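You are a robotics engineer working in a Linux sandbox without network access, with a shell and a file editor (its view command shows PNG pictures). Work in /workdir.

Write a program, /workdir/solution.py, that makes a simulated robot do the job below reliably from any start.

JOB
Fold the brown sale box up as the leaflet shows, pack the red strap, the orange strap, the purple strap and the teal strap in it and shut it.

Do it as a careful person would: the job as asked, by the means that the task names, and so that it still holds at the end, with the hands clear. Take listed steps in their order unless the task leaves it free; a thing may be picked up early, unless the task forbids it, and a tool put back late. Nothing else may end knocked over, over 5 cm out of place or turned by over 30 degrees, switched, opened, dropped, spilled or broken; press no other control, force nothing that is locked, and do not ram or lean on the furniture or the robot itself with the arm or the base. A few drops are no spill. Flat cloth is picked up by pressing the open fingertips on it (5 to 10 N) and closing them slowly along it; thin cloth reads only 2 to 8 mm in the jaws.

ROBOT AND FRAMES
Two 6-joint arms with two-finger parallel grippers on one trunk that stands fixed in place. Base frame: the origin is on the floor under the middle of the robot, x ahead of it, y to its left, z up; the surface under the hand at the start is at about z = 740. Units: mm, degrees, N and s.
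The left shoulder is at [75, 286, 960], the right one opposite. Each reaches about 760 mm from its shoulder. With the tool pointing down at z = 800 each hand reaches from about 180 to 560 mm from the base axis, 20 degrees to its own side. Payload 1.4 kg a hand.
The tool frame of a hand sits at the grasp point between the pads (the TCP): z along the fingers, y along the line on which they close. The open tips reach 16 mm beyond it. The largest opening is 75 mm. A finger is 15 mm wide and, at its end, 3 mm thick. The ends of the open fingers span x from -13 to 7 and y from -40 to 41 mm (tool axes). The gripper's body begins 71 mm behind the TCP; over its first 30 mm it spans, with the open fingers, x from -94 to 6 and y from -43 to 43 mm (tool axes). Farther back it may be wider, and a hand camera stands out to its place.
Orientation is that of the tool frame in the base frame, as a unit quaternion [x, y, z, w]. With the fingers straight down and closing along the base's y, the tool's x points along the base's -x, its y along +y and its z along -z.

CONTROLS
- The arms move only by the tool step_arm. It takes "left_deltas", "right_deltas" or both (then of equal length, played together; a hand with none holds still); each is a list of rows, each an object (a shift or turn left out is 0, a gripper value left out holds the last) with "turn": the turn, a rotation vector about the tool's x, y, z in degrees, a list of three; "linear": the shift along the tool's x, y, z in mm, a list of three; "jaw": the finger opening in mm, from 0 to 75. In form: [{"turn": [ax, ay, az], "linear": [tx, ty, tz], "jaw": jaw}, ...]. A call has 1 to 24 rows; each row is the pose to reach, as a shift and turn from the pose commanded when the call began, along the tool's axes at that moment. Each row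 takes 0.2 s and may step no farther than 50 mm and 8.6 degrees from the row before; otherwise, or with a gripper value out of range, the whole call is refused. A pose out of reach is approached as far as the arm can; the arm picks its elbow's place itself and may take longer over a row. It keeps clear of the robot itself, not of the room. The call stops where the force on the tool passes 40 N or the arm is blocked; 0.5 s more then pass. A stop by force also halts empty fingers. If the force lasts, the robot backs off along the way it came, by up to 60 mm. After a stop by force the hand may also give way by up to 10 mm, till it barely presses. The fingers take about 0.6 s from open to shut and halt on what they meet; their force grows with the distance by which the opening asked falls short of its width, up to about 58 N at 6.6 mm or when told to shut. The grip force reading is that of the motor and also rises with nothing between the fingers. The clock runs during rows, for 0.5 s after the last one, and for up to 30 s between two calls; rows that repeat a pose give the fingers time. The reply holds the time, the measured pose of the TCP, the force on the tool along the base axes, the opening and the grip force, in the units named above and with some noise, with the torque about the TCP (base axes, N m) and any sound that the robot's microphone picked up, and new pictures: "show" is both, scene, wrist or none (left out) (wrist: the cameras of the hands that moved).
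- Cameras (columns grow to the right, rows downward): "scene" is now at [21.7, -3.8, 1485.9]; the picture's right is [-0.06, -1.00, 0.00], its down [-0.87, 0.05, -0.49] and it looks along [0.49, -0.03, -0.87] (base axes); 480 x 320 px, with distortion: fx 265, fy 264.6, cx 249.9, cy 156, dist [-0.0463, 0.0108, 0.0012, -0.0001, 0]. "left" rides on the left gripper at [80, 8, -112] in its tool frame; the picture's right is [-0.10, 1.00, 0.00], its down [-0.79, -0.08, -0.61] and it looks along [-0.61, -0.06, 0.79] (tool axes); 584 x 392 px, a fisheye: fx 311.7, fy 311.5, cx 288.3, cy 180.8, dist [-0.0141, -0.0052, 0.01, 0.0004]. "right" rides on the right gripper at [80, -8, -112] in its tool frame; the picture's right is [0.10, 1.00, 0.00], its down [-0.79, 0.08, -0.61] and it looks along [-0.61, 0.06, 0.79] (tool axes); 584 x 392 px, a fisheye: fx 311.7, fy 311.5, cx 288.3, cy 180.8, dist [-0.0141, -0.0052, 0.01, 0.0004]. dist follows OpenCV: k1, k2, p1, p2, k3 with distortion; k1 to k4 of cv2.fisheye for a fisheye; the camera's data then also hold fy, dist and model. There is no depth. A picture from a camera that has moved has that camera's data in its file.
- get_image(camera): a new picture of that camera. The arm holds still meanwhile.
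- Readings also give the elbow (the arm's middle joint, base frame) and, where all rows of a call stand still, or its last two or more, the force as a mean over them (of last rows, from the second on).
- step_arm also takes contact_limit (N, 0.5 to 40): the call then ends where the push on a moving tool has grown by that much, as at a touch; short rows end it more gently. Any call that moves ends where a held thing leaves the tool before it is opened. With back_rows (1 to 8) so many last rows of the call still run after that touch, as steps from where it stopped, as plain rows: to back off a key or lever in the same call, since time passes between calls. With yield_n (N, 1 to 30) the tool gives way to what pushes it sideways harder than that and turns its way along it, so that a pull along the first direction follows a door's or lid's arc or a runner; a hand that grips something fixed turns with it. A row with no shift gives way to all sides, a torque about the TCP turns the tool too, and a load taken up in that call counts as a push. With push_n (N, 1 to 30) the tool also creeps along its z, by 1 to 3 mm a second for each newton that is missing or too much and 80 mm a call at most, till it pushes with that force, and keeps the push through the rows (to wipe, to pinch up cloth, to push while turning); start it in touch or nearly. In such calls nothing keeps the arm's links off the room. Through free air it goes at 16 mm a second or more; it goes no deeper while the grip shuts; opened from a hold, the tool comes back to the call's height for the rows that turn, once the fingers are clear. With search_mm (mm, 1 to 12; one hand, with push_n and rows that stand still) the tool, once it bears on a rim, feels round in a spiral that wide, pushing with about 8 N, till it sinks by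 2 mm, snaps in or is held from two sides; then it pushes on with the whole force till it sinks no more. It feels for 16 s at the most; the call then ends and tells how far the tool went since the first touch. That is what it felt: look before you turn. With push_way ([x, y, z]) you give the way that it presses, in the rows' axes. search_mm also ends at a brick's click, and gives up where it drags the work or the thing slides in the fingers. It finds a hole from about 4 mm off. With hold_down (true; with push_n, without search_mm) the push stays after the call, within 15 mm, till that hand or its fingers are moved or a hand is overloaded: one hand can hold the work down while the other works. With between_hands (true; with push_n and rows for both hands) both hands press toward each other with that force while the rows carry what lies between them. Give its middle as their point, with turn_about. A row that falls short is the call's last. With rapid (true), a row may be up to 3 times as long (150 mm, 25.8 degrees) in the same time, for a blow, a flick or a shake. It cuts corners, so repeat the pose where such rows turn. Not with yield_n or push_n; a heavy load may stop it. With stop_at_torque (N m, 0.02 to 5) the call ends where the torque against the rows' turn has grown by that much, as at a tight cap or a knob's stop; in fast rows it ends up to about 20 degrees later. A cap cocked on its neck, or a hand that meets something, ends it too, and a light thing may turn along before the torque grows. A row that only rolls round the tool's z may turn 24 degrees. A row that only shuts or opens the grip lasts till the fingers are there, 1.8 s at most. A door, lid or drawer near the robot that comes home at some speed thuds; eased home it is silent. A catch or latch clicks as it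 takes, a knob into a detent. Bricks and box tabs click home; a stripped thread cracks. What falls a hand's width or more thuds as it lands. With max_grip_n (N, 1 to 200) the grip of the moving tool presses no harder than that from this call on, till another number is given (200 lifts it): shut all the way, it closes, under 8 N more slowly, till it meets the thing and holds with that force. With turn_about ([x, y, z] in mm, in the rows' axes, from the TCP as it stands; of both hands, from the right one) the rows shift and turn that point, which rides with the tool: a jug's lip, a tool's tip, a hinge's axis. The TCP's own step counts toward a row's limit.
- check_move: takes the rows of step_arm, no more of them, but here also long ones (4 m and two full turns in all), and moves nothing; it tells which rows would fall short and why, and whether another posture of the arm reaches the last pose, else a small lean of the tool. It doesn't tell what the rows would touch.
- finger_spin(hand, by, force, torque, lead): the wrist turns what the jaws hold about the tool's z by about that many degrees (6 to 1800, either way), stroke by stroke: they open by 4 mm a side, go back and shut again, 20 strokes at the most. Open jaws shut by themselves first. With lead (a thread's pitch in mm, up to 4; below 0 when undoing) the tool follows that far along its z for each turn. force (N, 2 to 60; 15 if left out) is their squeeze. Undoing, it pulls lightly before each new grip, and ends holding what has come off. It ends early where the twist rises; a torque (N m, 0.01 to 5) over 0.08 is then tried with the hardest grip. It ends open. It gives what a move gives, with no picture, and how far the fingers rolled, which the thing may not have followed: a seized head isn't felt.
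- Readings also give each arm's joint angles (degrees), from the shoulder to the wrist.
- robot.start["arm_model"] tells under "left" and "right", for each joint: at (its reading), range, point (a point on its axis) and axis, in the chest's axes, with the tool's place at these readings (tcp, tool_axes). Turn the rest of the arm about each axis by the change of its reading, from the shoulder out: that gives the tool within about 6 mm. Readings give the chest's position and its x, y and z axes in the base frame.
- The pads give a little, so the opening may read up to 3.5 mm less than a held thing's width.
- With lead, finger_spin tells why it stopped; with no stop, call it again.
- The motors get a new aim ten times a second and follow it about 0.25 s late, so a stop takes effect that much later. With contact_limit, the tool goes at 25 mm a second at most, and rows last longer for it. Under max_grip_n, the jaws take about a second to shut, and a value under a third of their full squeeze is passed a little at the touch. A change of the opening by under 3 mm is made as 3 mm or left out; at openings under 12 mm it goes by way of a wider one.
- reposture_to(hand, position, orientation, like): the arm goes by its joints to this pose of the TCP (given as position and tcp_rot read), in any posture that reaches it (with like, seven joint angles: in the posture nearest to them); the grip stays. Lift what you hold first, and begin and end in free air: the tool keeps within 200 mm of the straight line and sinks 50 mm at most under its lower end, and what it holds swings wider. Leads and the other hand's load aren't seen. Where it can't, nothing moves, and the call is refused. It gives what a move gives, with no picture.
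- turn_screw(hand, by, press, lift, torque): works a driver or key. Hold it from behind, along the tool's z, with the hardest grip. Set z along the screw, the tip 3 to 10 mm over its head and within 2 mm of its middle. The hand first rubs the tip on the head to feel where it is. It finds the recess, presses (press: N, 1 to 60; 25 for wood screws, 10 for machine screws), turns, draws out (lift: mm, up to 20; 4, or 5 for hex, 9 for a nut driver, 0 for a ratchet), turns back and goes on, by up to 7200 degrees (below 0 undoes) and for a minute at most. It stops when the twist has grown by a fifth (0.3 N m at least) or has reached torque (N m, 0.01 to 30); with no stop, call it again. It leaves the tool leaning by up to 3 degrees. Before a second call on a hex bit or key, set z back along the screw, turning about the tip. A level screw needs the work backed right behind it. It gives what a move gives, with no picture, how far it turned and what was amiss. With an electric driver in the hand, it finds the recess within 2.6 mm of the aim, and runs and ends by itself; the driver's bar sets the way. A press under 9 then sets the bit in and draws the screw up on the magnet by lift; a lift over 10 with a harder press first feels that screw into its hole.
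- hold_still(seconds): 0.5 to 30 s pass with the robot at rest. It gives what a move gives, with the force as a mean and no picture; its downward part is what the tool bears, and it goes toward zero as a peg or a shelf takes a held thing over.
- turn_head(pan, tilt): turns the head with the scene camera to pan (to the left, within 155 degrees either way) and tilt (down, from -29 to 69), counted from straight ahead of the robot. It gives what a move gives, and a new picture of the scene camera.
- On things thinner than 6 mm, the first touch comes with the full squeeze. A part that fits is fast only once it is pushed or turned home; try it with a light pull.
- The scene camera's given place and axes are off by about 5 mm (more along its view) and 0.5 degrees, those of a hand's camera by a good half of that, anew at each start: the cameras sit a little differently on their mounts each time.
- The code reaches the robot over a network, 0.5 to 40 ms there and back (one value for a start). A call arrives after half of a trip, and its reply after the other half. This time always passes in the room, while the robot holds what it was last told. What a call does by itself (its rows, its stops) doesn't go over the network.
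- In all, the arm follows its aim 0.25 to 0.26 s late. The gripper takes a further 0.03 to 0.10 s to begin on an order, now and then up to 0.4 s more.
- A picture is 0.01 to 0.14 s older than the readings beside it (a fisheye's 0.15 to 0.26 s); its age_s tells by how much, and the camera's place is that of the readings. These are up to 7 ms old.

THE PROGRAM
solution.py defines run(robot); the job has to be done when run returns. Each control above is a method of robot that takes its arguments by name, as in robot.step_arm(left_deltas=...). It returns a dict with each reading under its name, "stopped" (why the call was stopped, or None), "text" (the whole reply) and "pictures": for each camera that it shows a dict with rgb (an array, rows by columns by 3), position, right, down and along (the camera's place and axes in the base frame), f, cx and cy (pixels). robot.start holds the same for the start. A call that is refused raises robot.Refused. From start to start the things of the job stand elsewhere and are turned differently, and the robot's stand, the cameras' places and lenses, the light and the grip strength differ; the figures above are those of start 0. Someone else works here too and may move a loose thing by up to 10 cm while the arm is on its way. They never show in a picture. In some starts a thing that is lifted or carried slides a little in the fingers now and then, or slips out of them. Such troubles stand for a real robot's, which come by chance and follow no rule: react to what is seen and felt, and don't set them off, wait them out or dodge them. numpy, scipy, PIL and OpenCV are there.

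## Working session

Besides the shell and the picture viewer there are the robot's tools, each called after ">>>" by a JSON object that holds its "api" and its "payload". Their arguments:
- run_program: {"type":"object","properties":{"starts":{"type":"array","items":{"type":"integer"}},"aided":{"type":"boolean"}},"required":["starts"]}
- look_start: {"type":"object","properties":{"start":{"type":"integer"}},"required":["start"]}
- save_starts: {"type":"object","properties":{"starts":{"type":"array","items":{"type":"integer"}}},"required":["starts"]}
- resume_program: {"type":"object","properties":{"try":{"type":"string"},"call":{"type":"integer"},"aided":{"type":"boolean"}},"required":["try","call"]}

Start 0 reads:
time_s: 0.0
left_position: [267.6, 66.2, 997.5]
left_tcp_rot: [0.0, 1.0, 0.0, 0.007]
left_force: [0.7, 0.0, -0.1]
left_torque: [-0.02, 0.0, -0.03]
left_grip_width: 75.0
left_grasp_force: 0.0
left_joint angles: [43.2, 15.3, 0.0, 83.0, 81.1, 90.5, 43.2]
left_elbow: [125.2, 239.1, 1214.9]
right_position: [328.1, -219.6, 952.0]
right_tcp_rot: [0.0, 1.0, 0.008, 0.004]
right_force: [0.5, -0.7, -0.6]
right_torque: [-0.04, 0.01, -0.01]
right_grip_width: 75.0
right_grasp_force: 0.0
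right_joint angles: [14.1, 10.6, 0.0, 99.3, 69.4, 89.3, 14.0]
right_elbow: [125.9, -283.1, 1219.9]
chest position: [0.2, 0.2, 960.1]
chest axes: [[1.0, 0.0, 0.0], [0.0, 1.0, 0.0], [0.0, 0.0, 1.0]]
head pan, tilt: [-3.2, 60.5]
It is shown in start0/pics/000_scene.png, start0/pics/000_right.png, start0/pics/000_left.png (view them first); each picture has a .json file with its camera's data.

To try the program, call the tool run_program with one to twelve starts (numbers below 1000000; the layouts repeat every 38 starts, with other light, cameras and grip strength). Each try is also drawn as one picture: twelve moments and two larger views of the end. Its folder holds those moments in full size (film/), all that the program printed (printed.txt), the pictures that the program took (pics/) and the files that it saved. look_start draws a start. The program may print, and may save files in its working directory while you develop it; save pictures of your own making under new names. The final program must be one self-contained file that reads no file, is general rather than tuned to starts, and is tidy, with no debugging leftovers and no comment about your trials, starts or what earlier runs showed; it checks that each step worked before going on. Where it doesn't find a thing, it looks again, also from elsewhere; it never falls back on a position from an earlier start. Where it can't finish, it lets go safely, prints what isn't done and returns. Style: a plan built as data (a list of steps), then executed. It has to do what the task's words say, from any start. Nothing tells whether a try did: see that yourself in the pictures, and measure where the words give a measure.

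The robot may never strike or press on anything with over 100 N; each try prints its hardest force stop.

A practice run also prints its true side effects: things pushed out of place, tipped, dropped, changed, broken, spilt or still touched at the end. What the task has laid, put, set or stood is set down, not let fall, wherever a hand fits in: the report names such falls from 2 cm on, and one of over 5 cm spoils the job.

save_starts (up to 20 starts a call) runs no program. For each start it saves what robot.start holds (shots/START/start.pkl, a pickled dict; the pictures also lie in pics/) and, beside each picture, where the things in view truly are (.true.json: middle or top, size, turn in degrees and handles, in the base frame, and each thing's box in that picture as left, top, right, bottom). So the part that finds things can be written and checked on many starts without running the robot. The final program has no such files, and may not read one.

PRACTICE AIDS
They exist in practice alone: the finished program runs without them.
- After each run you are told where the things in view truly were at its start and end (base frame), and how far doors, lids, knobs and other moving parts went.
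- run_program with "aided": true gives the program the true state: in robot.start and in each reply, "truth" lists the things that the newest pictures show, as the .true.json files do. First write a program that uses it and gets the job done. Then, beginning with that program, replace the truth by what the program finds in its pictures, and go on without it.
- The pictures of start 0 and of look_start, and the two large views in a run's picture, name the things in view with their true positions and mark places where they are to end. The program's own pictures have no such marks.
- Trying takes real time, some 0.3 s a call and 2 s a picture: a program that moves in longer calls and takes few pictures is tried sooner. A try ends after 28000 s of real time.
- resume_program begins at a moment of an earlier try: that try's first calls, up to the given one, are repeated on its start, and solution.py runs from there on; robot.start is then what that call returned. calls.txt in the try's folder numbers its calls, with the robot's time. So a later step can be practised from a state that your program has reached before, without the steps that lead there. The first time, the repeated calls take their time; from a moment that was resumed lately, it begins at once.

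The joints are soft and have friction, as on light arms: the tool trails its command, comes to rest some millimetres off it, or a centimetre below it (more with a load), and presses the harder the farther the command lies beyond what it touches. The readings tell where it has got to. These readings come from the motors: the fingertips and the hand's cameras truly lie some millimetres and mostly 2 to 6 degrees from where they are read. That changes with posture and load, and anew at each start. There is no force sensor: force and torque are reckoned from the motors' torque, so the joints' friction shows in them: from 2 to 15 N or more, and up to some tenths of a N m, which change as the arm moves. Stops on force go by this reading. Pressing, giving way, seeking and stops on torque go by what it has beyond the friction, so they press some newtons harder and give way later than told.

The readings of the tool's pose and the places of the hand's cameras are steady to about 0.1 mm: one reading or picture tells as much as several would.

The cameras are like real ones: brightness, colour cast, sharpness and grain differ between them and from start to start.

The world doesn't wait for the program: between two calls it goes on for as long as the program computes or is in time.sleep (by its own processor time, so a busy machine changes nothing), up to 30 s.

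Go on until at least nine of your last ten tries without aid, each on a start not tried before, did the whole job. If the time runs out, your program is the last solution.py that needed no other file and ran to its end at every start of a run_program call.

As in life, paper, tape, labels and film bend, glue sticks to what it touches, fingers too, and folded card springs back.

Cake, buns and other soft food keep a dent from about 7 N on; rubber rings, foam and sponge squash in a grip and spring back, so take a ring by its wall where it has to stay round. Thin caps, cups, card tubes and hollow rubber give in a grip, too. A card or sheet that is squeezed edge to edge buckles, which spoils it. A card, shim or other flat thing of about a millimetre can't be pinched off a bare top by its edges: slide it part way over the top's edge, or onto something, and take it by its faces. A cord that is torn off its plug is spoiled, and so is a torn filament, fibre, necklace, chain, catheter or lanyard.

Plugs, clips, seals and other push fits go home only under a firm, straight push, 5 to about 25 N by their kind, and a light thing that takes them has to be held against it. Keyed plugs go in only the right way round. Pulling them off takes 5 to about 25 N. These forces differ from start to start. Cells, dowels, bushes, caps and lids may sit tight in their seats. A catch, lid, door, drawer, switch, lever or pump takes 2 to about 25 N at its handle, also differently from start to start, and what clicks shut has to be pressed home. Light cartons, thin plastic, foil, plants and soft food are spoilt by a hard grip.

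```bash
cd /workdir; ls -laR . | head -60; cat start0/pics/*.json; nproc; free -g; python3 -c "import numpy, scipy, cv2, PIL; print(numpy.__version__, scipy.__version__, cv2.__version__, PIL.__version__)"; pip list 2>/dev/null
```

```text
.:
total 16
drwxr-xr-x  4 agent agent 4096 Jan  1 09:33 .
drwxr-xr-x 22 root  root  4096 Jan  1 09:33 ..
drwxr-xr-x  2 agent agent 4096 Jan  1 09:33 pics
drwxr-xr-x  3 agent agent 4096 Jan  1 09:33 start0

./pics:
total 8
drwxr-xr-x 2 agent agent 4096 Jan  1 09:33 .
drwxr-xr-x 4 agent agent 4096 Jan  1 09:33 ..

./start0:
total 12
drwxr-xr-x 3 agent agent 4096 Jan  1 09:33 .
drwxr-xr-x 4 agent agent 4096 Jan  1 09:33 ..
drwxr-xr-x 2 agent agent 4096 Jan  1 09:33 pics

./start0/pics:
total 824
drwxr-xr-x 2 agent agent   4096 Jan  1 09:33 .
drwxr-xr-x 3 agent agent   4096 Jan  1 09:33 ..
-rw-r--r-- 1 agent agent    270 Jan  1  1970 000_left.json
-rw-r--r-- 1 agent agent 287798 Jan  1  1970 000_left.png
-rw-r--r-- 1 agent agent    272 Jan  1  1970 000_right.json
-rw-r--r-- 1 agent agent 311363 Jan  1  1970 000_right.png
-rw-r--r-- 1 agent agent    273 Jan  1  1970 000_scene.json
-rw-r--r-- 1 agent agent 215763 Jan  1  1970 000_scene.png
{"position": [186.1, 74.8, 1107.9], "right": [0.0985, 0.9951, 0.0001], "down": [0.779, -0.0771, 0.6223], "along": [0.6192, -0.0612, -0.7828], "f": 311.7, "cx": 288.3, "cy": 180.8, "fy": 311.5, "dist": [-0.0141, -0.0052, 0.01, 0.0004], "model": "fisheye", "age_s": 0.175}{"position": [247.2, -229.3, 1063.4], "right": [-0.0974, 0.9951, 0.0141], "down": [0.7823, 0.0677, 0.6191], "along": [0.6151, 0.0713, -0.7851], "f": 311.7, "cx": 288.3, "cy": 180.8, "fy": 311.5, "dist": [-0.0141, -0.0052, 0.01, 0.0004], "model": "fisheye", "age_s": 0.223}{"position": [21.7, -3.8, 1485.9], "right": [-0.0551, -0.9985, 0.0], "down":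 [-0.869, 0.0479, -0.4924], "along": [0.4917, -0.0271, -0.8703], "f": 265.0, "cx": 249.9, "cy": 156.0, "fy": 264.6, "dist": [-0.0463, 0.0108, 0.0012, -0.0001, 0], "model": "radial", "age_s": 0.022}2
               total        used        free      shared  buff/cache   available
Mem:               3           0           3           0           0           3
Swap:              0           0           0
2.3.5 1.16.1 4.12.0 12.3.0
```

View /workdir/start0/pics/000_scene.png

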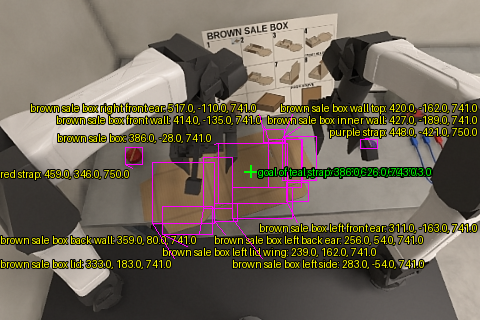

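View /workdir/start0/pics/000_right.png

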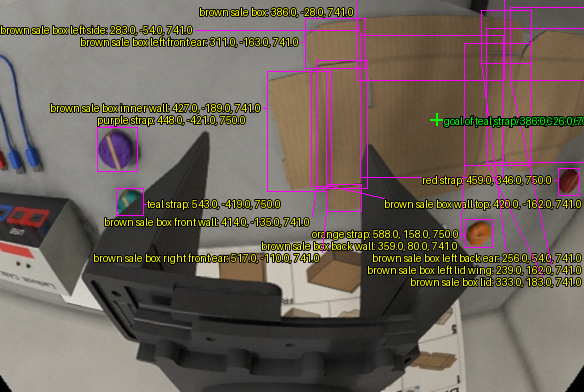

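View /workdir/start0/pics/000_left.png

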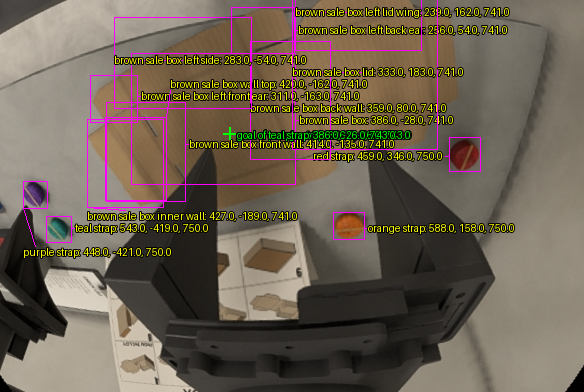

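>>> {"api": "save_starts", "payload": {"starts": [0,1,2,3,4,5,6,7,8,9,10,11,12,13,14,15,16,17,18,19]}}

```text
shots/0: start.pkl, pics/000_scene.true.json, pics/000_right.true.json, pics/000_left.true.json
shots/1: start.pkl, pics/000_scene.true.json, pics/000_right.true.json, pics/000_left.true.json
shots/2: start.pkl, pics/000_scene.true.json, pics/000_right.true.json, pics/000_left.true.json
shots/3: start.pkl, pics/000_scene.true.json, pics/000_right.true.json, pics/000_left.true.json
shots/4: start.pkl, pics/000_scene.true.json, pics/000_right.true.json, pics/000_left.true.json
shots/5: start.pkl, pics/000_scene.true.json, pics/000_right.true.json, pics/000_left.true.json
shots/6: start.pkl, pics/000_scene.true.json, pics/000_right.true.json, pics/000_left.true.json
shots/7: start.pkl, pics/000_scene.true.json, pics/000_right.true.json, pics/000_left.true.json
shots/8: start.pkl, pics/000_scene.true.json, pics/000_right.true.json, pics/000_left.true.json
shots/9: start.pkl, pics/000_scene.true.json, pics/000_right.true.json, pics/000_left.true.json
shots/10: start.pkl, pics/000_scene.true.json, pics/000_right.true.json, pics/000_left.true.json
shots/11: start.pkl, pics/000_scene.true.json, pics/000_right.true.json, pics/000_left.true.json
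shots/12: start.pkl, pics/000_scene.true.json, pics/000_right.true.json, pics/000_left.true.json
shots/13: start.pkl, pics/000_scene.true.json, pics/000_right.true.json, pics/000_left.true.json
shots/14: start.pkl, pics/000_scene.true.json, pics/000_right.true.json, pics/000_left.true.json
shots/15: start.pkl, pics/000_scene.true.json, pics/000_right.true.json, pics/000_left.true.json
shots/16: start.pkl, pics/000_scene.true.json, pics/000_right.true.json, pics/000_left.true.json
shots/17: start.pkl, pics/000_scene.true.json, pics/000_right.true.json, pics/000_left.true.json
shots/18: start.pkl, pics/000_scene.true.json, pics/000_right.true.json, pics/000_left.true.json
shots/19: start.pkl, pics/000_scene.true.json, pics/000_right.true.json, pics/000_left.true.json
```

```bash
cd /workdir; ls -R shots/0; cat shots/0/pics/000_scene.true.json; echo; python3 -c "
import pickle
d=pickle.load(open('shots/0/start.pkl','rb'))
for k,v in d.items():
    if k=='pictures':
        for c,p in v.items(): print(c,{kk:(vv if kk!='rgb' else vv.shape) for kk,vv in p.items()})
    else: print(k,v)
"
```

```text
shots/0:
pics
start.pkl

shots/0/pics:
000_left.json
000_left.png
000_left.true.json
000_right.json
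000_right.png
000_right.true.json
000_scene.json
000_scene.png
000_scene.true.json
{"time_s": 0.0, "things": [{"name": "brown sale box", "centre": [386.0, -28.0, 741.0], "size": [163.0, 173.0, 3.0], "yaw": 14.0, "tilt": 0, "foot_top_z": [740.0, 743.0], "box": [218, 143, 287, 203]}, {"name": "red strap", "centre": [459.0, 346.0, 750.0], "size": [50.0, 50.0, 20.0], "yaw": 171.0, "tilt": 0, "foot_top_z": [740.0, 760.0], "box": [125, 147, 142, 164]}, {"name": "brown sale box inside", "top": [386.0, -26.0, 743.0], "size": [136.0, 136.0], "yaw": 14.0}, {"name": "orange strap", "centre": [588.0, 158.0, 750.0], "size": [50.0, 50.0, 20.0], "yaw": -93.0, "tilt": 0, "foot_top_z": [740.0, 760.0]}, {"name": "purple strap", "centre": [448.0, -421.0, 750.0], "size": [50.0, 50.0, 20.0], "yaw": -174.0, "tilt": 0, "foot_top_z": [740.0, 760.0], "box": [360, 139, 377, 148]}, {"name": "teal strap", "centre": [543.0, -419.0, 750.0], "size": [50.0, 50.0, 20.0], "yaw": -169.0, "tilt": 0, "foot_top_z": [740.0, 760.0]}, {"name": "brown sale box left front ear", "centre": [311.0, -163.0, 741.0], "handles": [[326.0, -182.0, 741.0]], "moves": "turns", "axis": [-0.97, -0.25, 0.0], "pivot": [303.0, -134.0, 741.0], "now": -0.0, "shut_open": [90.0, 0.0], "box": [286, 182, 308, 201]}, {"name": "brown sale box inner wall", "centre": [427.0, -189.0, 741.0], "handles": [[431.0, -205.0, 741.0]], "moves": "turns", "axis": [-0.97, -0.25, 0.0], "pivot": [421.0, -166.0, 741.0], "now": 0.0, "shut_open": [90.0, 0.0], "box": [285, 136, 316, 180]}, {"name": "brown sale box wall top", "centre": [420.0, -162.0, 741.0], "moves": "turns", "axis": [-0.97, -0.25, 0.0], "pivot": [420.0, -159.0, 741.0], "now": -0.0, "shut_open": [90.0, 0.0], "box": [282, 139, 302, 180]}, {"name": "brown sale box front wall", "centre": [414.0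, -135.0, 741.0], "moves": "turns", "axis": [-0.97, -0.25, 0.0], "pivot": [408.0, -111.0, 741.0], "now": -0.0, "shut_open": [90.0, 0.0], "box": [268, 139, 301, 187]}, {"name": "brown sale box left back ear", "centre": [256.0, 54.0, 741.0], "handles": [[261.0, 76.0, 741.0]], "moves": "turns", "axis": [0.97, 0.25, 0.0], "pivot": [262.0, 27.0, 741.0], "now": 0.0, "shut_open": [90.0, 0.0], "box": [214, 203, 237, 221]}, {"name": "brown sale box back wall", "centre": [359.0, 80.0, 741.0], "moves": "turns", "axis": [0.97, 0.25, 0.0], "pivot": [365.0, 56.0, 741.0], "now": -0.0, "shut_open": [90.0, 0.0], "box": [203, 157, 232, 208]}, {"name": "brown sale box left lid wing", "centre": [239.0, 162.0, 741.0], "handles": [[223.0, 170.0, 741.0]], "moves": "turns", "axis": [-0.25, 0.97, 0.0], "pivot": [258.0, 164.0, 741.0], "now": 0.0, "shut_open": [90.0, 0.0], "box": [162, 206, 212, 234]}, {"name": "brown sale box left side", "centre": [283.0, -54.0, 741.0], "moves": "turns", "axis": [-0.25, 0.97, 0.0], "pivot": [307.0, -48.0, 741.0], "now": 0.0, "shut_open": [90.0, 0.0], "box": [232, 187, 292, 218]}, {"name": "brown sale box lid", "centre": [333.0, 183.0, 741.0], "moves": "turns", "axis": [0.97, 0.25, 0.0], "pivot": [353.0, 104.0, 741.0], "now": 0.0, "shut_open": [90.0, 0.0], "box": [152, 162, 214, 223]}, {"name": "brown sale box right front ear", "centre": [517.0, -110.0, 741.0], "handles": [[518.0, -134.0, 741.0]], "moves": "turns", "axis": [-0.97, -0.25, 0.0], "pivot": [510.0, -82.0, 741.0], "now": -0.0, "shut_open": [90.0, 0.0], "box": [263, 129, 284, 142]}]}
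stopped None
text time_s: 0.0
left_position: [267.6, 66.2, 997.5]
left_tcp_rot: [0.0, 1.0, 0.0, 0.007]
left_force: [0.7, 0.0, -0.1]
left_torque: [-0.02, 0.0, -0.03]
left_grip_width: 75.0
left_grasp_force: 0.0
left_joint angles: [43.2, 15.3, 0.0, 83.0, 81.1, 90.5, 43.2]
left_elbow: [125.2, 239.1, 1214.9]
right_position: [328.1, -219.6, 952.0]
right_tcp_rot: [0.0, 1.0, 0.008, 0.004]
right_force: [0.5, -0.7, -0.6]
right_torque: [-0.04, 0.01, -0.01]
right_grip_width: 75.0
right_grasp_force: 0.0
right_joint angles: [14.1, 10.6, 0.0, 99.3, 69.4, 89.3, 14.0]
right_elbow: [125.9, -283.1, 1219.9]
chest position: [0.2, 0.2, 960.1]
chest axes: [[1.0, 0.0, 0.0], [0.0, 1.0, 0.0], [0.0, 0.0, 1.0]]
head pan, tilt: [-3.2, 60.5]
time_s 0.0
left_position [267.6, 66.2, 997.5]
left_tcp_rot [0.0, 1.0, 0.0, 0.007]
left_force [0.7, 0.0, -0.1]
left_torque [-0.02, 0.0, -0.03]
left_grip_width 75.0
left_grasp_force 0.0
left_joint angles [43.2, 15.3, 0.0, 83.0, 81.1, 90.5, 43.2]
left_elbow [125.2, 239.1, 1214.9]
right_position [328.1, -219.6, 952.0]
right_tcp_rot [0.0, 1.0, 0.008, 0.004]
right_force [0.5, -0.7, -0.6]
right_torque [-0.04, 0.01, -0.01]
right_grip_width 75.0
right_grasp_force 0.0
right_joint angles [14.1, 10.6, 0.0, 99.3, 69.4, 89.3, 14.0]
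right_elbow [125.9, -283.1, 1219.9]
chest position [0.2, 0.2, 960.1]
chest axes [[1.0, 0.0, 0.0], [0.0, 1.0, 0.0], [0.0, 0.0, 1.0]]
head pan, tilt [-3.2, 60.5]
scene {'position': array([  21.7,   -3.8, 1485.9]), 'right': array([-0.0551, -0.9985,  0.    ]), 'down': array([-0.869 ,  0.0479, -0.4924]), 'along': array([ 0.4917, -0.0271, -0.8703]), 'f': 265.0, 'cx': 249.9, 'cy': 156.0, 'fy': 264.6, 'dist': array([-0.0463,  0.0108,  0.0012, -0.0001,  0.    ]), 'model': 'radial', 'age_s': 0.022, 'rgb': (320, 480, 3)}
right {'position': array([ 247.2, -229.3, 1063.4]), 'right': array([-0.0974,  0.9951,  0.0141]), 'down': array([0.7823, 0.0677, 0.6191]), 'along': array([ 0.6151,  0.0713, -0.7851]), 'f': 311.7, 'cx': 288.3, 'cy': 180.8, 'fy': 311.5, 'dist': array([-0.0141, -0.0052,  0.01  ,  0.0004]), 'model': 'fisheye', 'age_s': 0.223, 'rgb': (392, 584, 3)}
left {'position': array([ 186.1,   74.8, 1107.9]), 'right': array([9.850e-02, 9.951e-01, 1.000e-04]), 'down': array([ 0.779 , -0.0771,  0.6223]), 'along': array([ 0.6192, -0.0612, -0.7828]), 'f': 311.7, 'cx': 288.3, 'cy': 180.8, 'fy': 311.5, 'dist': array([-0.0141, -0.0052,  0.01  ,  0.0004]), 'model': 'fisheye', 'age_s': 0.175, 'rgb': (392, 584, 3)}
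arm_model {'left': {'at': [43.18, 15.32, 0.0, 83.0, 81.06, 90.53, 43.17], 'range': [[-148.0, 173.0], [-88.0, 118.0], [0.0, 0.0], [2.0, 175.0], [-88.0, 88.0], [2.0, 178.0], [-118.0, 118.0]], 'point': [[60.0, 300.0, -40.9], [74.6, 286.3, 0.0], [74.6, 286.3, 0.0], [125.4, 238.6, 254.6], [308.6, 66.7, 278.5], [338.0, 39.2, 204.9], [309.7, 66.2, 169.2]], 'axis': [[0.0, 0.0, -1.0], [0.6843, 0.7292, 0.0], [0.0, 0.0, 0.0], [0.6843, 0.7292, 0.0], [0.6843, 0.7292, 0.0], [0.7292, -0.6842, 0.0108], [-0.0142, 0.0006, 0.9999]], 'slides': [False, False, False, False, False, False, False], 'tcp': [267.5, 66.1, 37.6], 'tool_axes': [[-0.9999, 0.0, -0.0142], [0.0, 1.0, -0.0006], [0.0142, -0.0006, -0.9999]]}, 'right': {'at': [14.06, 10.56, 0.0, 99.29, 69.43, 89.26, 14.01], 'range': [[-148.0, 173.0], [-88.0, 118.0], [0.0, 0.0], [2.0, 175.0], [-88.0, 88.0], [2.0, 178.0], [-118.0, 118.0]], 'point': [[60.0, -300.0, -40.9], [79.4, -295.1, 0.0], [79.4, -295.1, 0.0], [126.3, -283.4, 259.5], [369.6, -222.5, 232.8], [408.9, -212.7, 159.3], [370.9, -221.7, 123.5]], 'axis': [[0.0, 0.0, 1.0], [-0.2429, 0.9701, 0.0], [0.0, 0.0, 0.0], [-0.2429, 0.9701, 0.0], [-0.2429, 0.9701, 0.0], [-0.97, -0.2428, -0.0127], [0.0091, 0.0156, -0.9998]], 'slides': [False, False, False, False, False, False, False], 'tcp': [328.1, -219.7, -7.9], 'tool_axes': [[-1.0, -0.0007, -0.0092], [-0.0009, 0.9999, 0.0156], [0.0091, 0.0156, -0.9998]]}}
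```

>>> {"api": "save_starts", "payload": {"starts": [20,21,22,23,24,25,26,27,28,29,30,31,32,33,34,35,36,37]}}

```text
shots/20: start.pkl, pics/000_scene.true.json, pics/000_right.true.json, pics/000_left.true.json
shots/21: start.pkl, pics/000_scene.true.json, pics/000_right.true.json, pics/000_left.true.json
shots/22: start.pkl, pics/000_scene.true.json, pics/000_right.true.json, pics/000_left.true.json
shots/23: start.pkl, pics/000_scene.true.json, pics/000_right.true.json, pics/000_left.true.json
shots/24: start.pkl, pics/000_scene.true.json, pics/000_right.true.json, pics/000_left.true.json
shots/25: start.pkl, pics/000_scene.true.json, pics/000_right.true.json, pics/000_left.true.json
shots/26: start.pkl, pics/000_scene.true.json, pics/000_right.true.json, pics/000_left.true.json
shots/27: start.pkl, pics/000_scene.true.json, pics/000_right.true.json, pics/000_left.true.json
shots/28: start.pkl, pics/000_scene.true.json, pics/000_right.true.json, pics/000_left.true.json
shots/29: start.pkl, pics/000_scene.true.json, pics/000_right.true.json, pics/000_left.true.json
shots/30: start.pkl, pics/000_scene.true.json, pics/000_right.true.json, pics/000_left.true.json
shots/31: start.pkl, pics/000_scene.true.json, pics/000_right.true.json, pics/000_left.true.json
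shots/32: start.pkl, pics/000_scene.true.json, pics/000_right.true.json, pics/000_left.true.json
shots/33: start.pkl, pics/000_scene.true.json, pics/000_right.true.json, pics/000_left.true.json
shots/34: start.pkl, pics/000_scene.true.json, pics/000_right.true.json, pics/000_left.true.json
shots/35: start.pkl, pics/000_scene.true.json, pics/000_right.true.json, pics/000_left.true.json
shots/36: start.pkl, pics/000_scene.true.json, pics/000_right.true.json, pics/000_left.true.json
shots/37: start.pkl, pics/000_scene.true.json, pics/000_right.true.json, pics/000_left.true.json
```

```bash
cd /workdir; mkdir -p v; cat > mont.py <<'E'
import sys,cv2,numpy as np
def mont(files,cols,out,scale=1.0,labels=None):
    ims=[cv2.imread(f) if isinstance(f,str) else f for f in files]
    ims=[cv2.resize(i,None,fx=scale,fy=scale,interpolation=cv2.INTER_CUBIC if scale>1 else cv2.INTER_AREA) for i in ims]
    h=max(i.shape[0] for i in ims); w=max(i.shape[1] for i in ims)
    rows=(len(ims)+cols-1)//cols
    M=np.zeros((rows*h,cols*w,3),np.uint8)
    for k,i in enumerate(ims):
        if labels: cv2.putText(i,str(labels[k]),(4,16),0,0.55,(0,255,255),2)
        M[k//cols*h:k//cols*h+i.shape[0],k%cols*w:k%cols*w+i.shape[1]]=i
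    cv2.imwrite(out,M)
if __name__=='__main__':
    out,cols,scale=sys.argv[1],int(sys.argv[2]),float(sys.argv[3])
    fs=sys.argv[4:]
    mont(fs,cols,out,scale,[f.split('/')[-1][:-4] for f in fs])
E
python3 -c "
from mont import *
mont([f'shots/{i}/pics/000_scene.png' for i in range(12)],3,'v/a.png',1.2,list(range(12)))
im=cv2.imread('shots/0/pics/000_scene.png'); cv2.imwrite('v/b.png',cv2.resize(im,None,fx=3,fy=3,interpolation=cv2.INTER_CUBIC))
"
python3 - <<'E'
import json
for s in range(38):
    T={}
    for c in ['scene','left','right']:
        for t in json.load(open(f'/workdir/shots/{s}/pics/000_{c}.true.json'))['things']: T[t['name']]=t
    b=T['brown sale box'] if 'brown sale box' in T else None
    print(s,b and (b['centre'],b['size'],b['yaw']),[(n[:3],t['centre'],t['size'][0],t['size'][2]) for n,t in T.items() if 'strap' in n], len(T))
E
```

```text
0 ([386.0, -28.0, 741.0], [163.0, 173.0, 3.0], 14.0) [('red', [459.0, 346.0, 750.0], 50.0, 20.0), ('ora', [588.0, 158.0, 750.0], 50.0, 20.0), ('pur', [448.0, -421.0, 750.0], 50.0, 20.0), ('tea', [543.0, -419.0, 750.0], 50.0, 20.0)] 16
1 ([390.0, -96.0, 741.0], [163.0, 173.0, 3.0], 1.0) [('red', [642.0, 340.0, 750.0], 50.0, 20.0), ('ora', [520.0, 357.0, 750.0], 50.0, 20.0), ('pur', [430.0, -369.0, 750.0], 50.0, 20.0), ('tea', [517.0, -411.0, 750.0], 50.0, 20.0)] 16
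2 ([443.0, -54.0, 741.0], [163.0, 173.0, 3.0], -27.0) [('red', [452.0, 448.0, 750.0], 50.0, 20.0), ('ora', [480.0, 321.0, 750.0], 50.0, 20.0), ('pur', [613.0, -288.0, 750.0], 50.0, 20.0), ('tea', [410.0, -378.0, 750.0], 50.0, 20.0)] 16
3 ([320.0, -61.0, 741.0], [163.0, 173.0, 3.0], 20.0) [('red', [523.0, 338.0, 750.0], 50.0, 20.0), ('ora', [388.0, 264.0, 750.0], 50.0, 20.0), ('pur', [371.0, -340.0, 750.0], 50.0, 20.0), ('tea', [455.0, -472.0, 750.0], 50.0, 20.0)] 16
4 ([377.0, -51.0, 741.0], [163.0, 173.0, 3.0], -4.0) [('red', [252.0, 300.0, 750.0], 50.0, 20.0), ('ora', [444.0, 344.0, 750.0], 50.0, 20.0), ('pur', [552.0, -445.0, 750.0], 50.0, 20.0), ('tea', [548.0, -303.0, 750.0], 50.0, 20.0)] 16
5 ([366.0, -29.0, 741.0], [163.0, 173.0, 3.0], 8.0) [('red', [268.0, 355.0, 750.0], 50.0, 20.0), ('ora', [398.0, 370.0, 750.0], 50.0, 20.0), ('pur', [432.0, -364.0, 750.0], 50.0, 20.0), ('tea', [284.0, -292.0, 750.0], 50.0, 20.0)] 16
6 ([388.0, -1.0, 741.0], [163.0, 173.0, 3.0], -32.0) [('red', [404.0, 378.0, 750.0], 50.0, 20.0), ('ora', [593.0, 368.0, 750.0], 50.0, 20.0), ('pur', [382.0, -301.0, 750.0], 50.0, 20.0), ('tea', [360.0, -415.0, 750.0], 50.0, 20.0)] 16
7 ([454.0, -69.0, 741.0], [163.0, 173.0, 3.0], 15.0) [('red', [412.0, 447.0, 750.0], 50.0, 20.0), ('ora', [633.0, 299.0, 750.0], 50.0, 20.0), ('pur', [397.0, -339.0, 750.0], 50.0, 20.0), ('tea', [556.0, -299.0, 750.0], 50.0, 20.0)] 16
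8 ([349.0, -1.0, 741.0], [163.0, 173.0, 3.0], 18.0) [('red', [425.0, 312.0, 750.0], 50.0, 20.0), ('ora', [528.0, 312.0, 750.0], 50.0, 20.0), ('pur', [303.0, -272.0, 750.0], 50.0, 20.0), ('tea', [463.0, -252.0, 750.0], 50.0, 20.0)] 16
9 ([515.0, -182.0, 741.0], [163.0, 173.0, 3.0], -11.0) [('red', [350.0, 180.0, 750.0], 50.0, 20.0), ('ora', [381.0, 287.0, 750.0], 50.0, 20.0), ('pur', [374.0, -441.0, 750.0], 50.0, 20.0), ('tea', [610.0, -456.0, 750.0], 50.0, 20.0)] 16
10 ([486.0, -52.0, 741.0], [163.0, 173.0, 3.0], -178.0) [('red', [370.0, 278.0, 750.0], 50.0, 20.0), ('ora', [595.0, 251.0, 750.0], 50.0, 20.0), ('pur', [395.0, -474.0, 750.0], 50.0, 20.0), ('tea', [559.0, -474.0, 750.0], 50.0, 20.0)] 16
11 ([486.0, -75.0, 741.0], [163.0, 173.0, 3.0], 37.0) [('red', [436.0, 296.0, 750.0], 50.0, 20.0), ('ora', [615.0, 188.0, 750.0], 50.0, 20.0), ('pur', [410.0, -418.0, 750.0], 50.0, 20.0), ('tea', [507.0, -389.0, 750.0], 50.0, 20.0)] 16
12 ([493.0, -55.0, 741.0], [163.0, 173.0, 3.0], 12.0) [('red', [664.0, 323.0, 750.0], 50.0, 20.0), ('ora', [637.0, 197.0, 750.0], 50.0, 20.0), ('pur', [483.0, -421.0, 750.0], 50.0, 20.0), ('tea', [598.0, -467.0, 750.0], 50.0, 20.0)] 16
13 ([345.0, -121.0, 741.0], [163.0, 173.0, 3.0], 8.0) [('red', [468.0, 271.0, 750.0], 50.0, 20.0), ('ora', [312.0, 317.0, 750.0], 50.0, 20.0), ('pur', [283.0, -417.0, 750.0], 50.0, 20.0), ('tea', [393.0, -394.0, 750.0], 50.0, 20.0)] 16
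14 ([473.0, 5.0, 741.0], [163.0, 173.0, 3.0], 22.0) [('red', [637.0, 258.0, 750.0], 50.0, 20.0), ('ora', [507.0, 345.0, 750.0], 50.0, 20.0), ('pur', [451.0, -418.0, 750.0], 50.0, 20.0), ('tea', [450.0, -303.0, 750.0], 50.0, 20.0)] 16
15 ([439.0, -37.0, 741.0], [163.0, 173.0, 3.0], 1.0) [('red', [546.0, 335.0, 750.0], 50.0, 20.0), ('ora', [372.0, 367.0, 750.0], 50.0, 20.0), ('pur', [358.0, -297.0, 750.0], 50.0, 20.0), ('tea', [541.0, -286.0, 750.0], 50.0, 20.0)] 16
16 ([417.0, -38.0, 741.0], [163.0, 173.0, 3.0], -13.0) [('red', [384.0, 349.0, 750.0], 50.0, 20.0), ('ora', [566.0, 369.0, 750.0], 50.0, 20.0), ('pur', [631.0, -306.0, 750.0], 50.0, 20.0), ('tea', [332.0, -293.0, 750.0], 50.0, 20.0)] 16
17 ([501.0, 134.0, 741.0], [163.0, 173.0, 3.0], -164.0) [('red', [417.0, 419.0, 750.0], 50.0, 20.0), ('ora', [476.0, 519.0, 750.0], 50.0, 20.0), ('pur', [387.0, -116.0, 750.0], 50.0, 20.0), ('tea', [512.0, -293.0, 750.0], 50.0, 20.0)] 15
18 ([433.0, 29.0, 741.0], [163.0, 173.0, 3.0], 28.0) [('red', [649.0, 359.0, 750.0], 50.0, 20.0), ('ora', [536.0, 395.0, 750.0], 50.0, 20.0), ('pur', [516.0, -264.0, 750.0], 50.0, 20.0), ('tea', [327.0, -182.0, 750.0], 50.0, 20.0)] 16
19 ([386.0, -86.0, 741.0], [163.0, 173.0, 3.0], -3.0) [('red', [262.0, 249.0, 750.0], 50.0, 20.0), ('ora', [298.0, 349.0, 750.0], 50.0, 20.0), ('pur', [359.0, -398.0, 750.0], 50.0, 20.0), ('tea', [388.0, -517.0, 750.0], 50.0, 20.0)] 16
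20 ([457.0, -46.0, 741.0], [163.0, 173.0, 3.0], -20.0) [('red', [448.0, 363.0, 750.0], 50.0, 20.0), ('ora', [757.0, 245.0, 750.0], 50.0, 20.0), ('pur', [382.0, -309.0, 750.0], 50.0, 20.0), ('tea', [638.0, -192.0, 750.0], 50.0, 20.0)] 16
21 ([485.0, -72.0, 741.0], [163.0, 173.0, 3.0], 31.0) [('red', [459.0, 422.0, 750.0], 50.0, 20.0), ('ora', [515.0, 270.0, 750.0], 50.0, 20.0), ('pur', [674.0, -304.0, 750.0], 50.0, 20.0), ('tea', [484.0, -355.0, 750.0], 50.0, 20.0)] 16
22 ([503.0, 11.0, 741.0], [163.0, 173.0, 3.0], 7.0) [('red', [370.0, 446.0, 750.0], 50.0, 20.0), ('ora', [614.0, 294.0, 750.0], 50.0, 20.0), ('pur', [509.0, -362.0, 750.0], 50.0, 20.0), ('tea', [369.0, -255.0, 750.0], 50.0, 20.0)] 16
23 ([454.0, 123.0, 741.0], [163.0, 173.0, 3.0], -37.0) [('red', [352.0, 371.0, 750.0], 50.0, 20.0), ('ora', [461.0, 497.0, 750.0], 50.0, 20.0), ('pur', [516.0, -174.0, 750.0], 50.0, 20.0), ('tea', [620.0, -283.0, 750.0], 50.0, 20.0)] 15
24 ([487.0, 45.0, 741.0], [163.0, 173.0, 3.0], -11.0) [('red', [723.0, 442.0, 750.0], 50.0, 20.0), ('ora', [560.0, 458.0, 750.0], 50.0, 20.0), ('pur', [464.0, -203.0, 750.0], 50.0, 20.0), ('tea', [616.0, -372.0, 750.0], 50.0, 20.0)] 16
25 ([427.0, -27.0, 741.0], [163.0, 173.0, 3.0], -18.0) [('red', [339.0, 380.0, 750.0], 50.0, 20.0), ('ora', [488.0, 394.0, 750.0], 50.0, 20.0), ('pur', [630.0, -154.0, 750.0], 50.0, 20.0), ('tea', [365.0, -296.0, 750.0], 50.0, 20.0)] 16
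26 ([469.0, 10.0, 741.0], [163.0, 173.0, 3.0], 47.0) [('red', [501.0, 377.0, 750.0], 50.0, 20.0), ('ora', [638.0, 187.0, 750.0], 50.0, 20.0), ('pur', [398.0, -298.0, 750.0], 50.0, 20.0), ('tea', [463.0, -372.0, 750.0], 50.0, 20.0)] 16
27 ([437.0, -143.0, 741.0], [163.0, 173.0, 3.0], 26.0) [('red', [534.0, 252.0, 750.0], 50.0, 20.0), ('ora', [621.0, 330.0, 750.0], 50.0, 20.0), ('pur', [555.0, -377.0, 750.0], 50.0, 20.0), ('tea', [360.0, -492.0, 750.0], 50.0, 20.0)] 16
28 ([429.0, -83.0, 741.0], [163.0, 173.0, 3.0], -9.0) [('red', [494.0, 417.0, 750.0], 50.0, 20.0), ('ora', [379.0, 307.0, 750.0], 50.0, 20.0), ('pur', [247.0, -285.0, 750.0], 50.0, 20.0), ('tea', [340.0, -333.0, 750.0], 50.0, 20.0)] 16
29 ([331.0, 83.0, 741.0], [163.0, 173.0, 3.0], -16.0) [('red', [350.0, 471.0, 750.0], 50.0, 20.0), ('ora', [271.0, 446.0, 750.0], 50.0, 20.0), ('pur', [361.0, -335.0, 750.0], 50.0, 20.0), ('tea', [424.0, -236.0, 750.0], 50.0, 20.0)] 16
30 ([505.0, -55.0, 741.0], [163.0, 173.0, 3.0], 6.0) [('red', [397.0, 351.0, 750.0], 50.0, 20.0), ('ora', [540.0, 375.0, 750.0], 50.0, 20.0), ('pur', [605.0, -337.0, 750.0], 50.0, 20.0), ('tea', [474.0, -424.0, 750.0], 50.0, 20.0)] 16
31 ([485.0, -100.0, 741.0], [163.0, 173.0, 3.0], -1.0) [('red', [383.0, 271.0, 750.0], 50.0, 20.0), ('ora', [696.0, 256.0, 750.0], 50.0, 20.0), ('pur', [440.0, -399.0, 750.0], 50.0, 20.0), ('tea', [637.0, -362.0, 750.0], 50.0, 20.0)] 16
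32 ([410.0, -61.0, 741.0], [163.0, 173.0, 3.0], -5.0) [('red', [320.0, 328.0, 750.0], 50.0, 20.0), ('ora', [418.0, 413.0, 750.0], 50.0, 20.0), ('pur', [426.0, -449.0, 750.0], 50.0, 20.0), ('tea', [396.0, -341.0, 750.0], 50.0, 20.0)] 15
33 ([490.0, 85.0, 741.0], [163.0, 173.0, 3.0], 17.0) [('red', [565.0, 443.0, 750.0], 50.0, 20.0), ('ora', [291.0, 370.0, 750.0], 50.0, 20.0), ('pur', [403.0, -241.0, 750.0], 50.0, 20.0), ('tea', [601.0, -218.0, 750.0], 50.0, 20.0)] 16
34 ([436.0, 66.0, 741.0], [163.0, 173.0, 3.0], 36.0) [('red', [419.0, 440.0, 750.0], 50.0, 20.0), ('ora', [506.0, 313.0, 750.0], 50.0, 20.0), ('pur', [455.0, -328.0, 750.0], 50.0, 20.0), ('tea', [591.0, -238.0, 750.0], 50.0, 20.0)] 16
35 ([359.0, -207.0, 741.0], [163.0, 173.0, 3.0], -24.0) [('red', [407.0, 330.0, 750.0], 50.0, 20.0), ('ora', [370.0, 227.0, 750.0], 50.0, 20.0), ('pur', [328.0, -476.0, 750.0], 50.0, 20.0), ('tea', [503.0, -508.0, 750.0], 50.0, 20.0)] 16
36 ([417.0, -153.0, 741.0], [163.0, 173.0, 3.0], 19.0) [('red', [427.0, 251.0, 750.0], 50.0, 20.0), ('ora', [621.0, 327.0, 750.0], 50.0, 20.0), ('pur', [359.0, -444.0, 750.0], 50.0, 20.0), ('tea', [463.0, -429.0, 750.0], 50.0, 20.0)] 16
37 ([364.0, -117.0, 741.0], [163.0, 173.0, 3.0], 6.0) [('red', [320.0, 326.0, 750.0], 50.0, 20.0), ('ora', [523.0, 296.0, 750.0], 50.0, 20.0), ('pur', [385.0, -386.0, 750.0], 50.0, 20.0), ('tea', [530.0, -378.0, 750.0], 50.0, 20.0)] 16
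```

View /workdir/v/a.png

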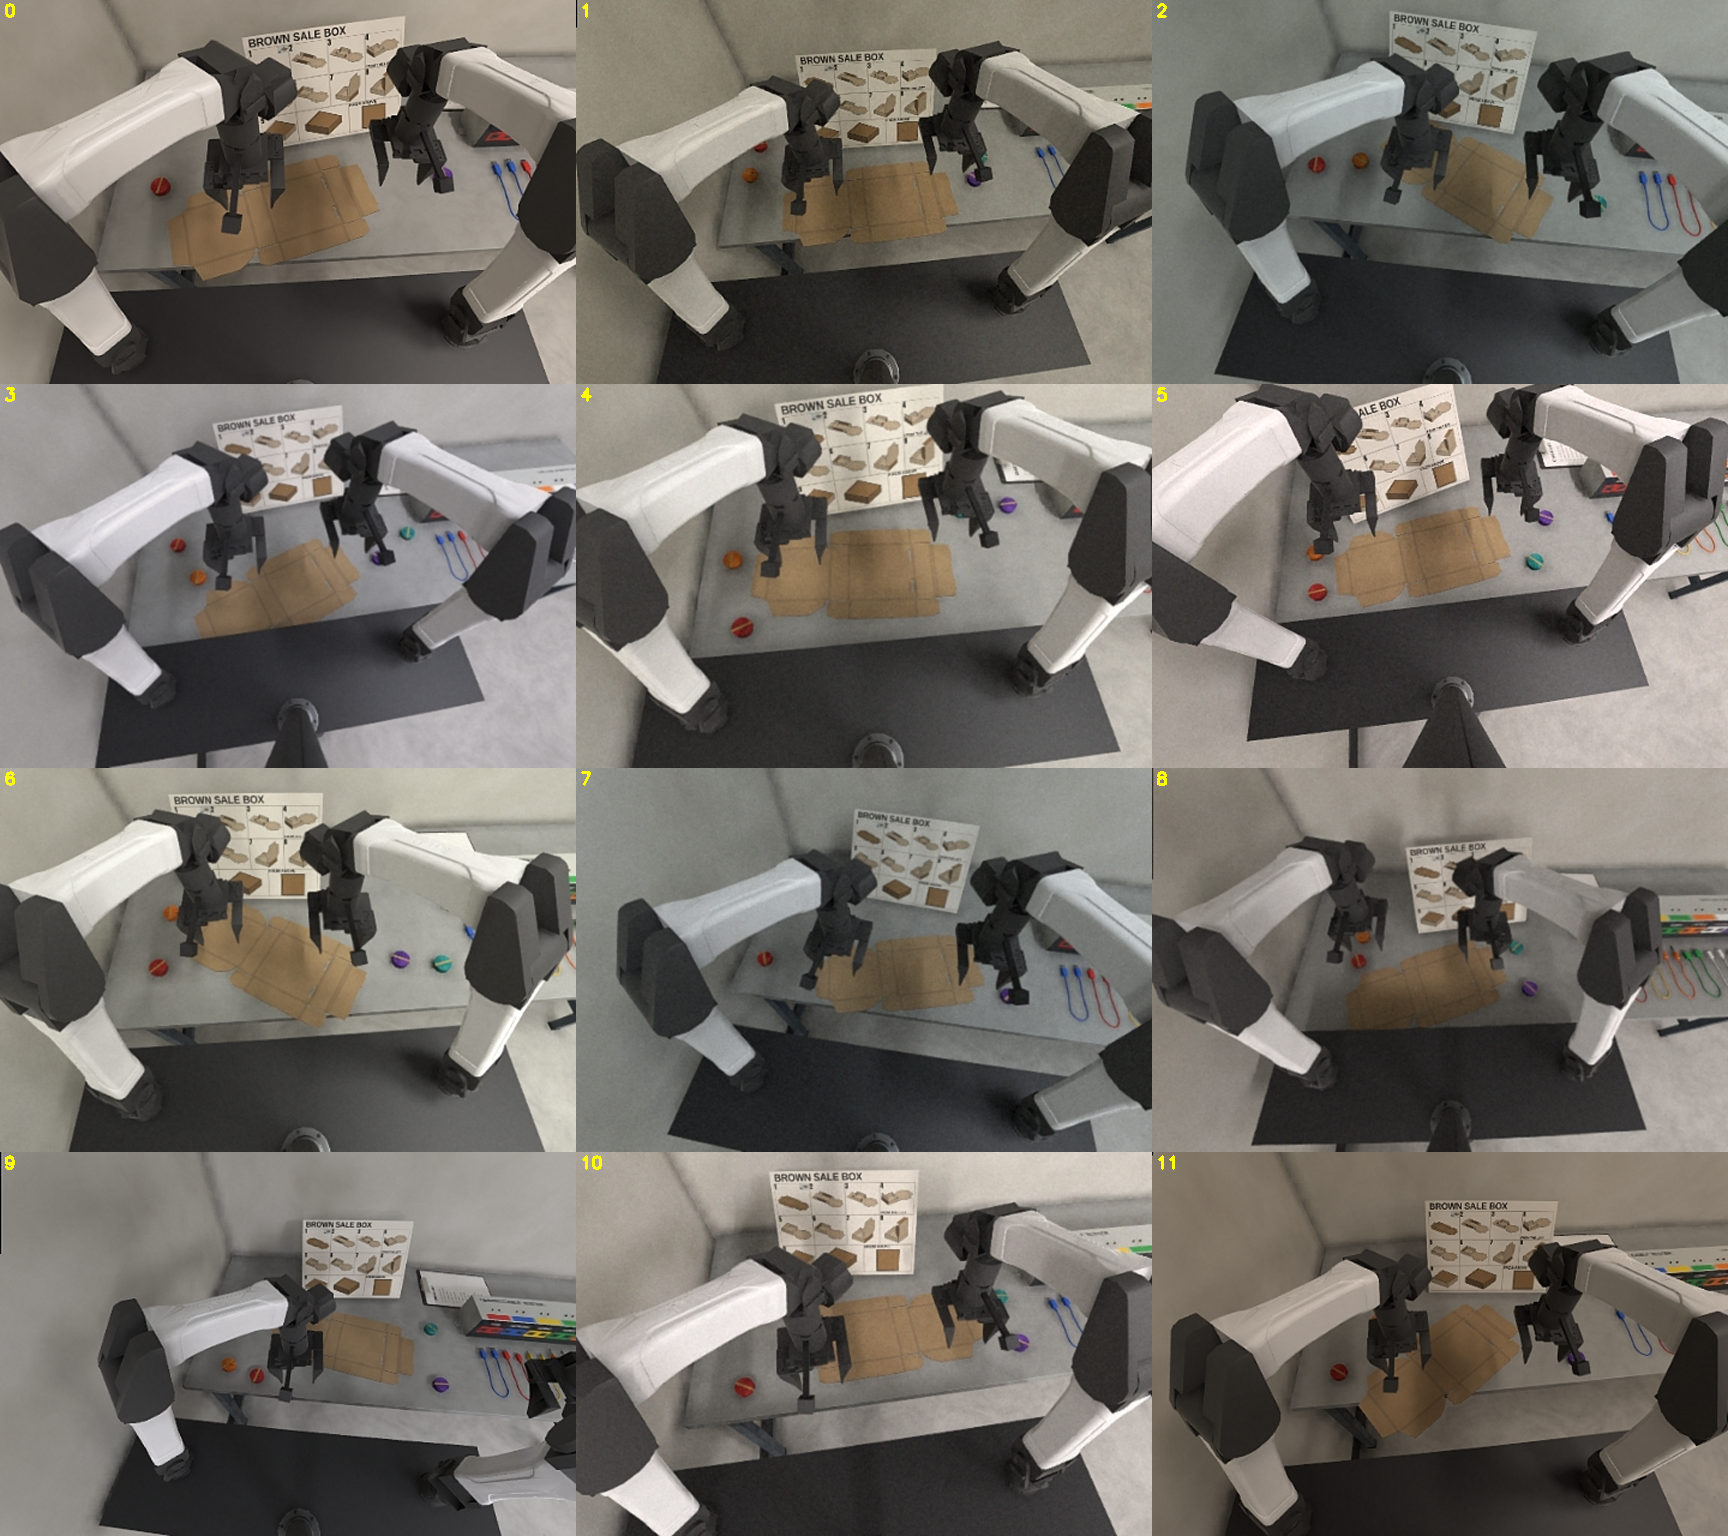

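View /workdir/v/b.png

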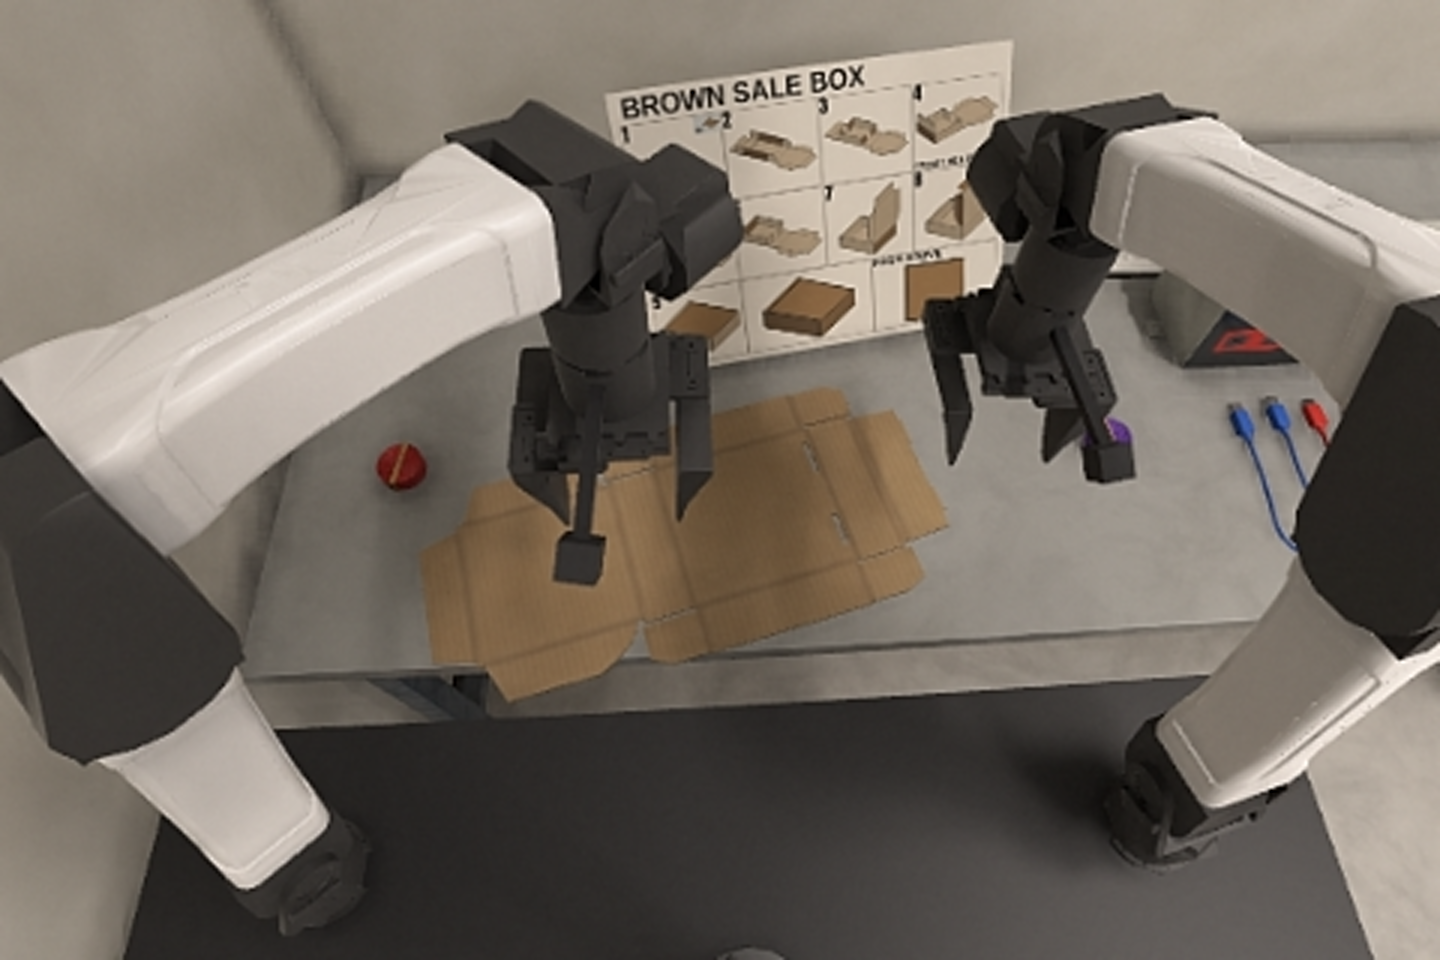

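```bash
cd /workdir; cat > lib0.py <<'E'
import numpy as np, cv2, json, pickle, os, time
from scipy.spatial.transform import Rotation as Rot, Slerp
np.set_printoptions(precision=1, suppress=True, linewidth=160)
def unit(v):
    v=np.asarray(v,float); return v/np.linalg.norm(v)
def rotv(axis,deg): return Rot.from_rotvec(unit(axis)*np.radians(deg)).as_matrix()
DOWN=np.array([[-1.,0,0],[0,1,0],[0,0,-1]])
class Bot:
    def __init__(s,robot):
        s.r=robot; s.last=robot.start
        s.cmd={h:s.pose(h) for h in ('left','right')}
    def pose(s,h):
        return np.array(s.last[h+'_position'],float), Rot.from_quat(s.last[h+'_tcp_rot']).as_matrix()
    def rows(s,h,path):
        p0,R0=s.cmd[h]; out=[]
        for p,R,j in path:
            r={'linear':[float(x) for x in R0.T@(p-p0)],'turn':[float(x) for x in Rot.from_matrix(R0.T@R).as_rotvec(degrees=True)]}
            if j is not None: r['jaw']=float(j)
            out.append(r)
        return out
    def go(s,h,p,R=None,jaw=None,step=40,**kw):
        p0,R0=s.cmd[h]; p=np.array(p,float); R=R0 if R is None else R
        ang=np.degrees(Rot.from_matrix(R0.T@R).magnitude())
        n=int(max(1,np.ceil(np.linalg.norm(p-p0)/step),np.ceil(ang/8)))
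        rv=Rot.from_matrix(R0.T@R).as_rotvec()
        path=[(p0+(p-p0)*k/n,R0@Rot.from_rotvec(rv*k/n).as_matrix(),jaw) for k in range(1,n+1)]
        for i in range(0,n,24):
            part=path[i:i+24]
            s.last=s.r.step_arm(**{h+'_deltas':s.rows(h,part)},**kw)
            s.cmd[h]=part[-1][:2]
            if s.last['stopped']:
                print('STOP',s.last['stopped']); s.cmd[h]=s.pose(h); break
        return s.last
E
cat lib0.py > solution.py; cat >> solution.py <<'E'
def run(robot):
    b=Bot(robot)
    print(robot.start.keys())
    print(dir(robot))
    r=b.go('left',[330,250,1000])
    print(r['text']); print(r.keys())
    R=rotv([0,1,0],-25)@DOWN
    r=b.go('right',[450,-100,1000],R,show='wrist')
    print(r['text'])
    R=rotv([0,1,0],-15)@DOWN
    r=b.go('right',[560,-60,900],R,show='wrist')
    print(r['text'])
    r=b.go('right',[560,0,900],R,show='wrist')
    r=b.go('right',[560,-120,900],R,show='wrist')
    r=robot.check_move(right_deltas=[{'linear':[0,0,10]},{'linear':[-600,0,10]}])
    print(r)
    b.go('right',[300,-330,1000],DOWN)
    r=robot.turn_head(pan=0,tilt=55)
    print(r['text'])
    print(r.get('truth'))
E
```

```text
(no output)
```

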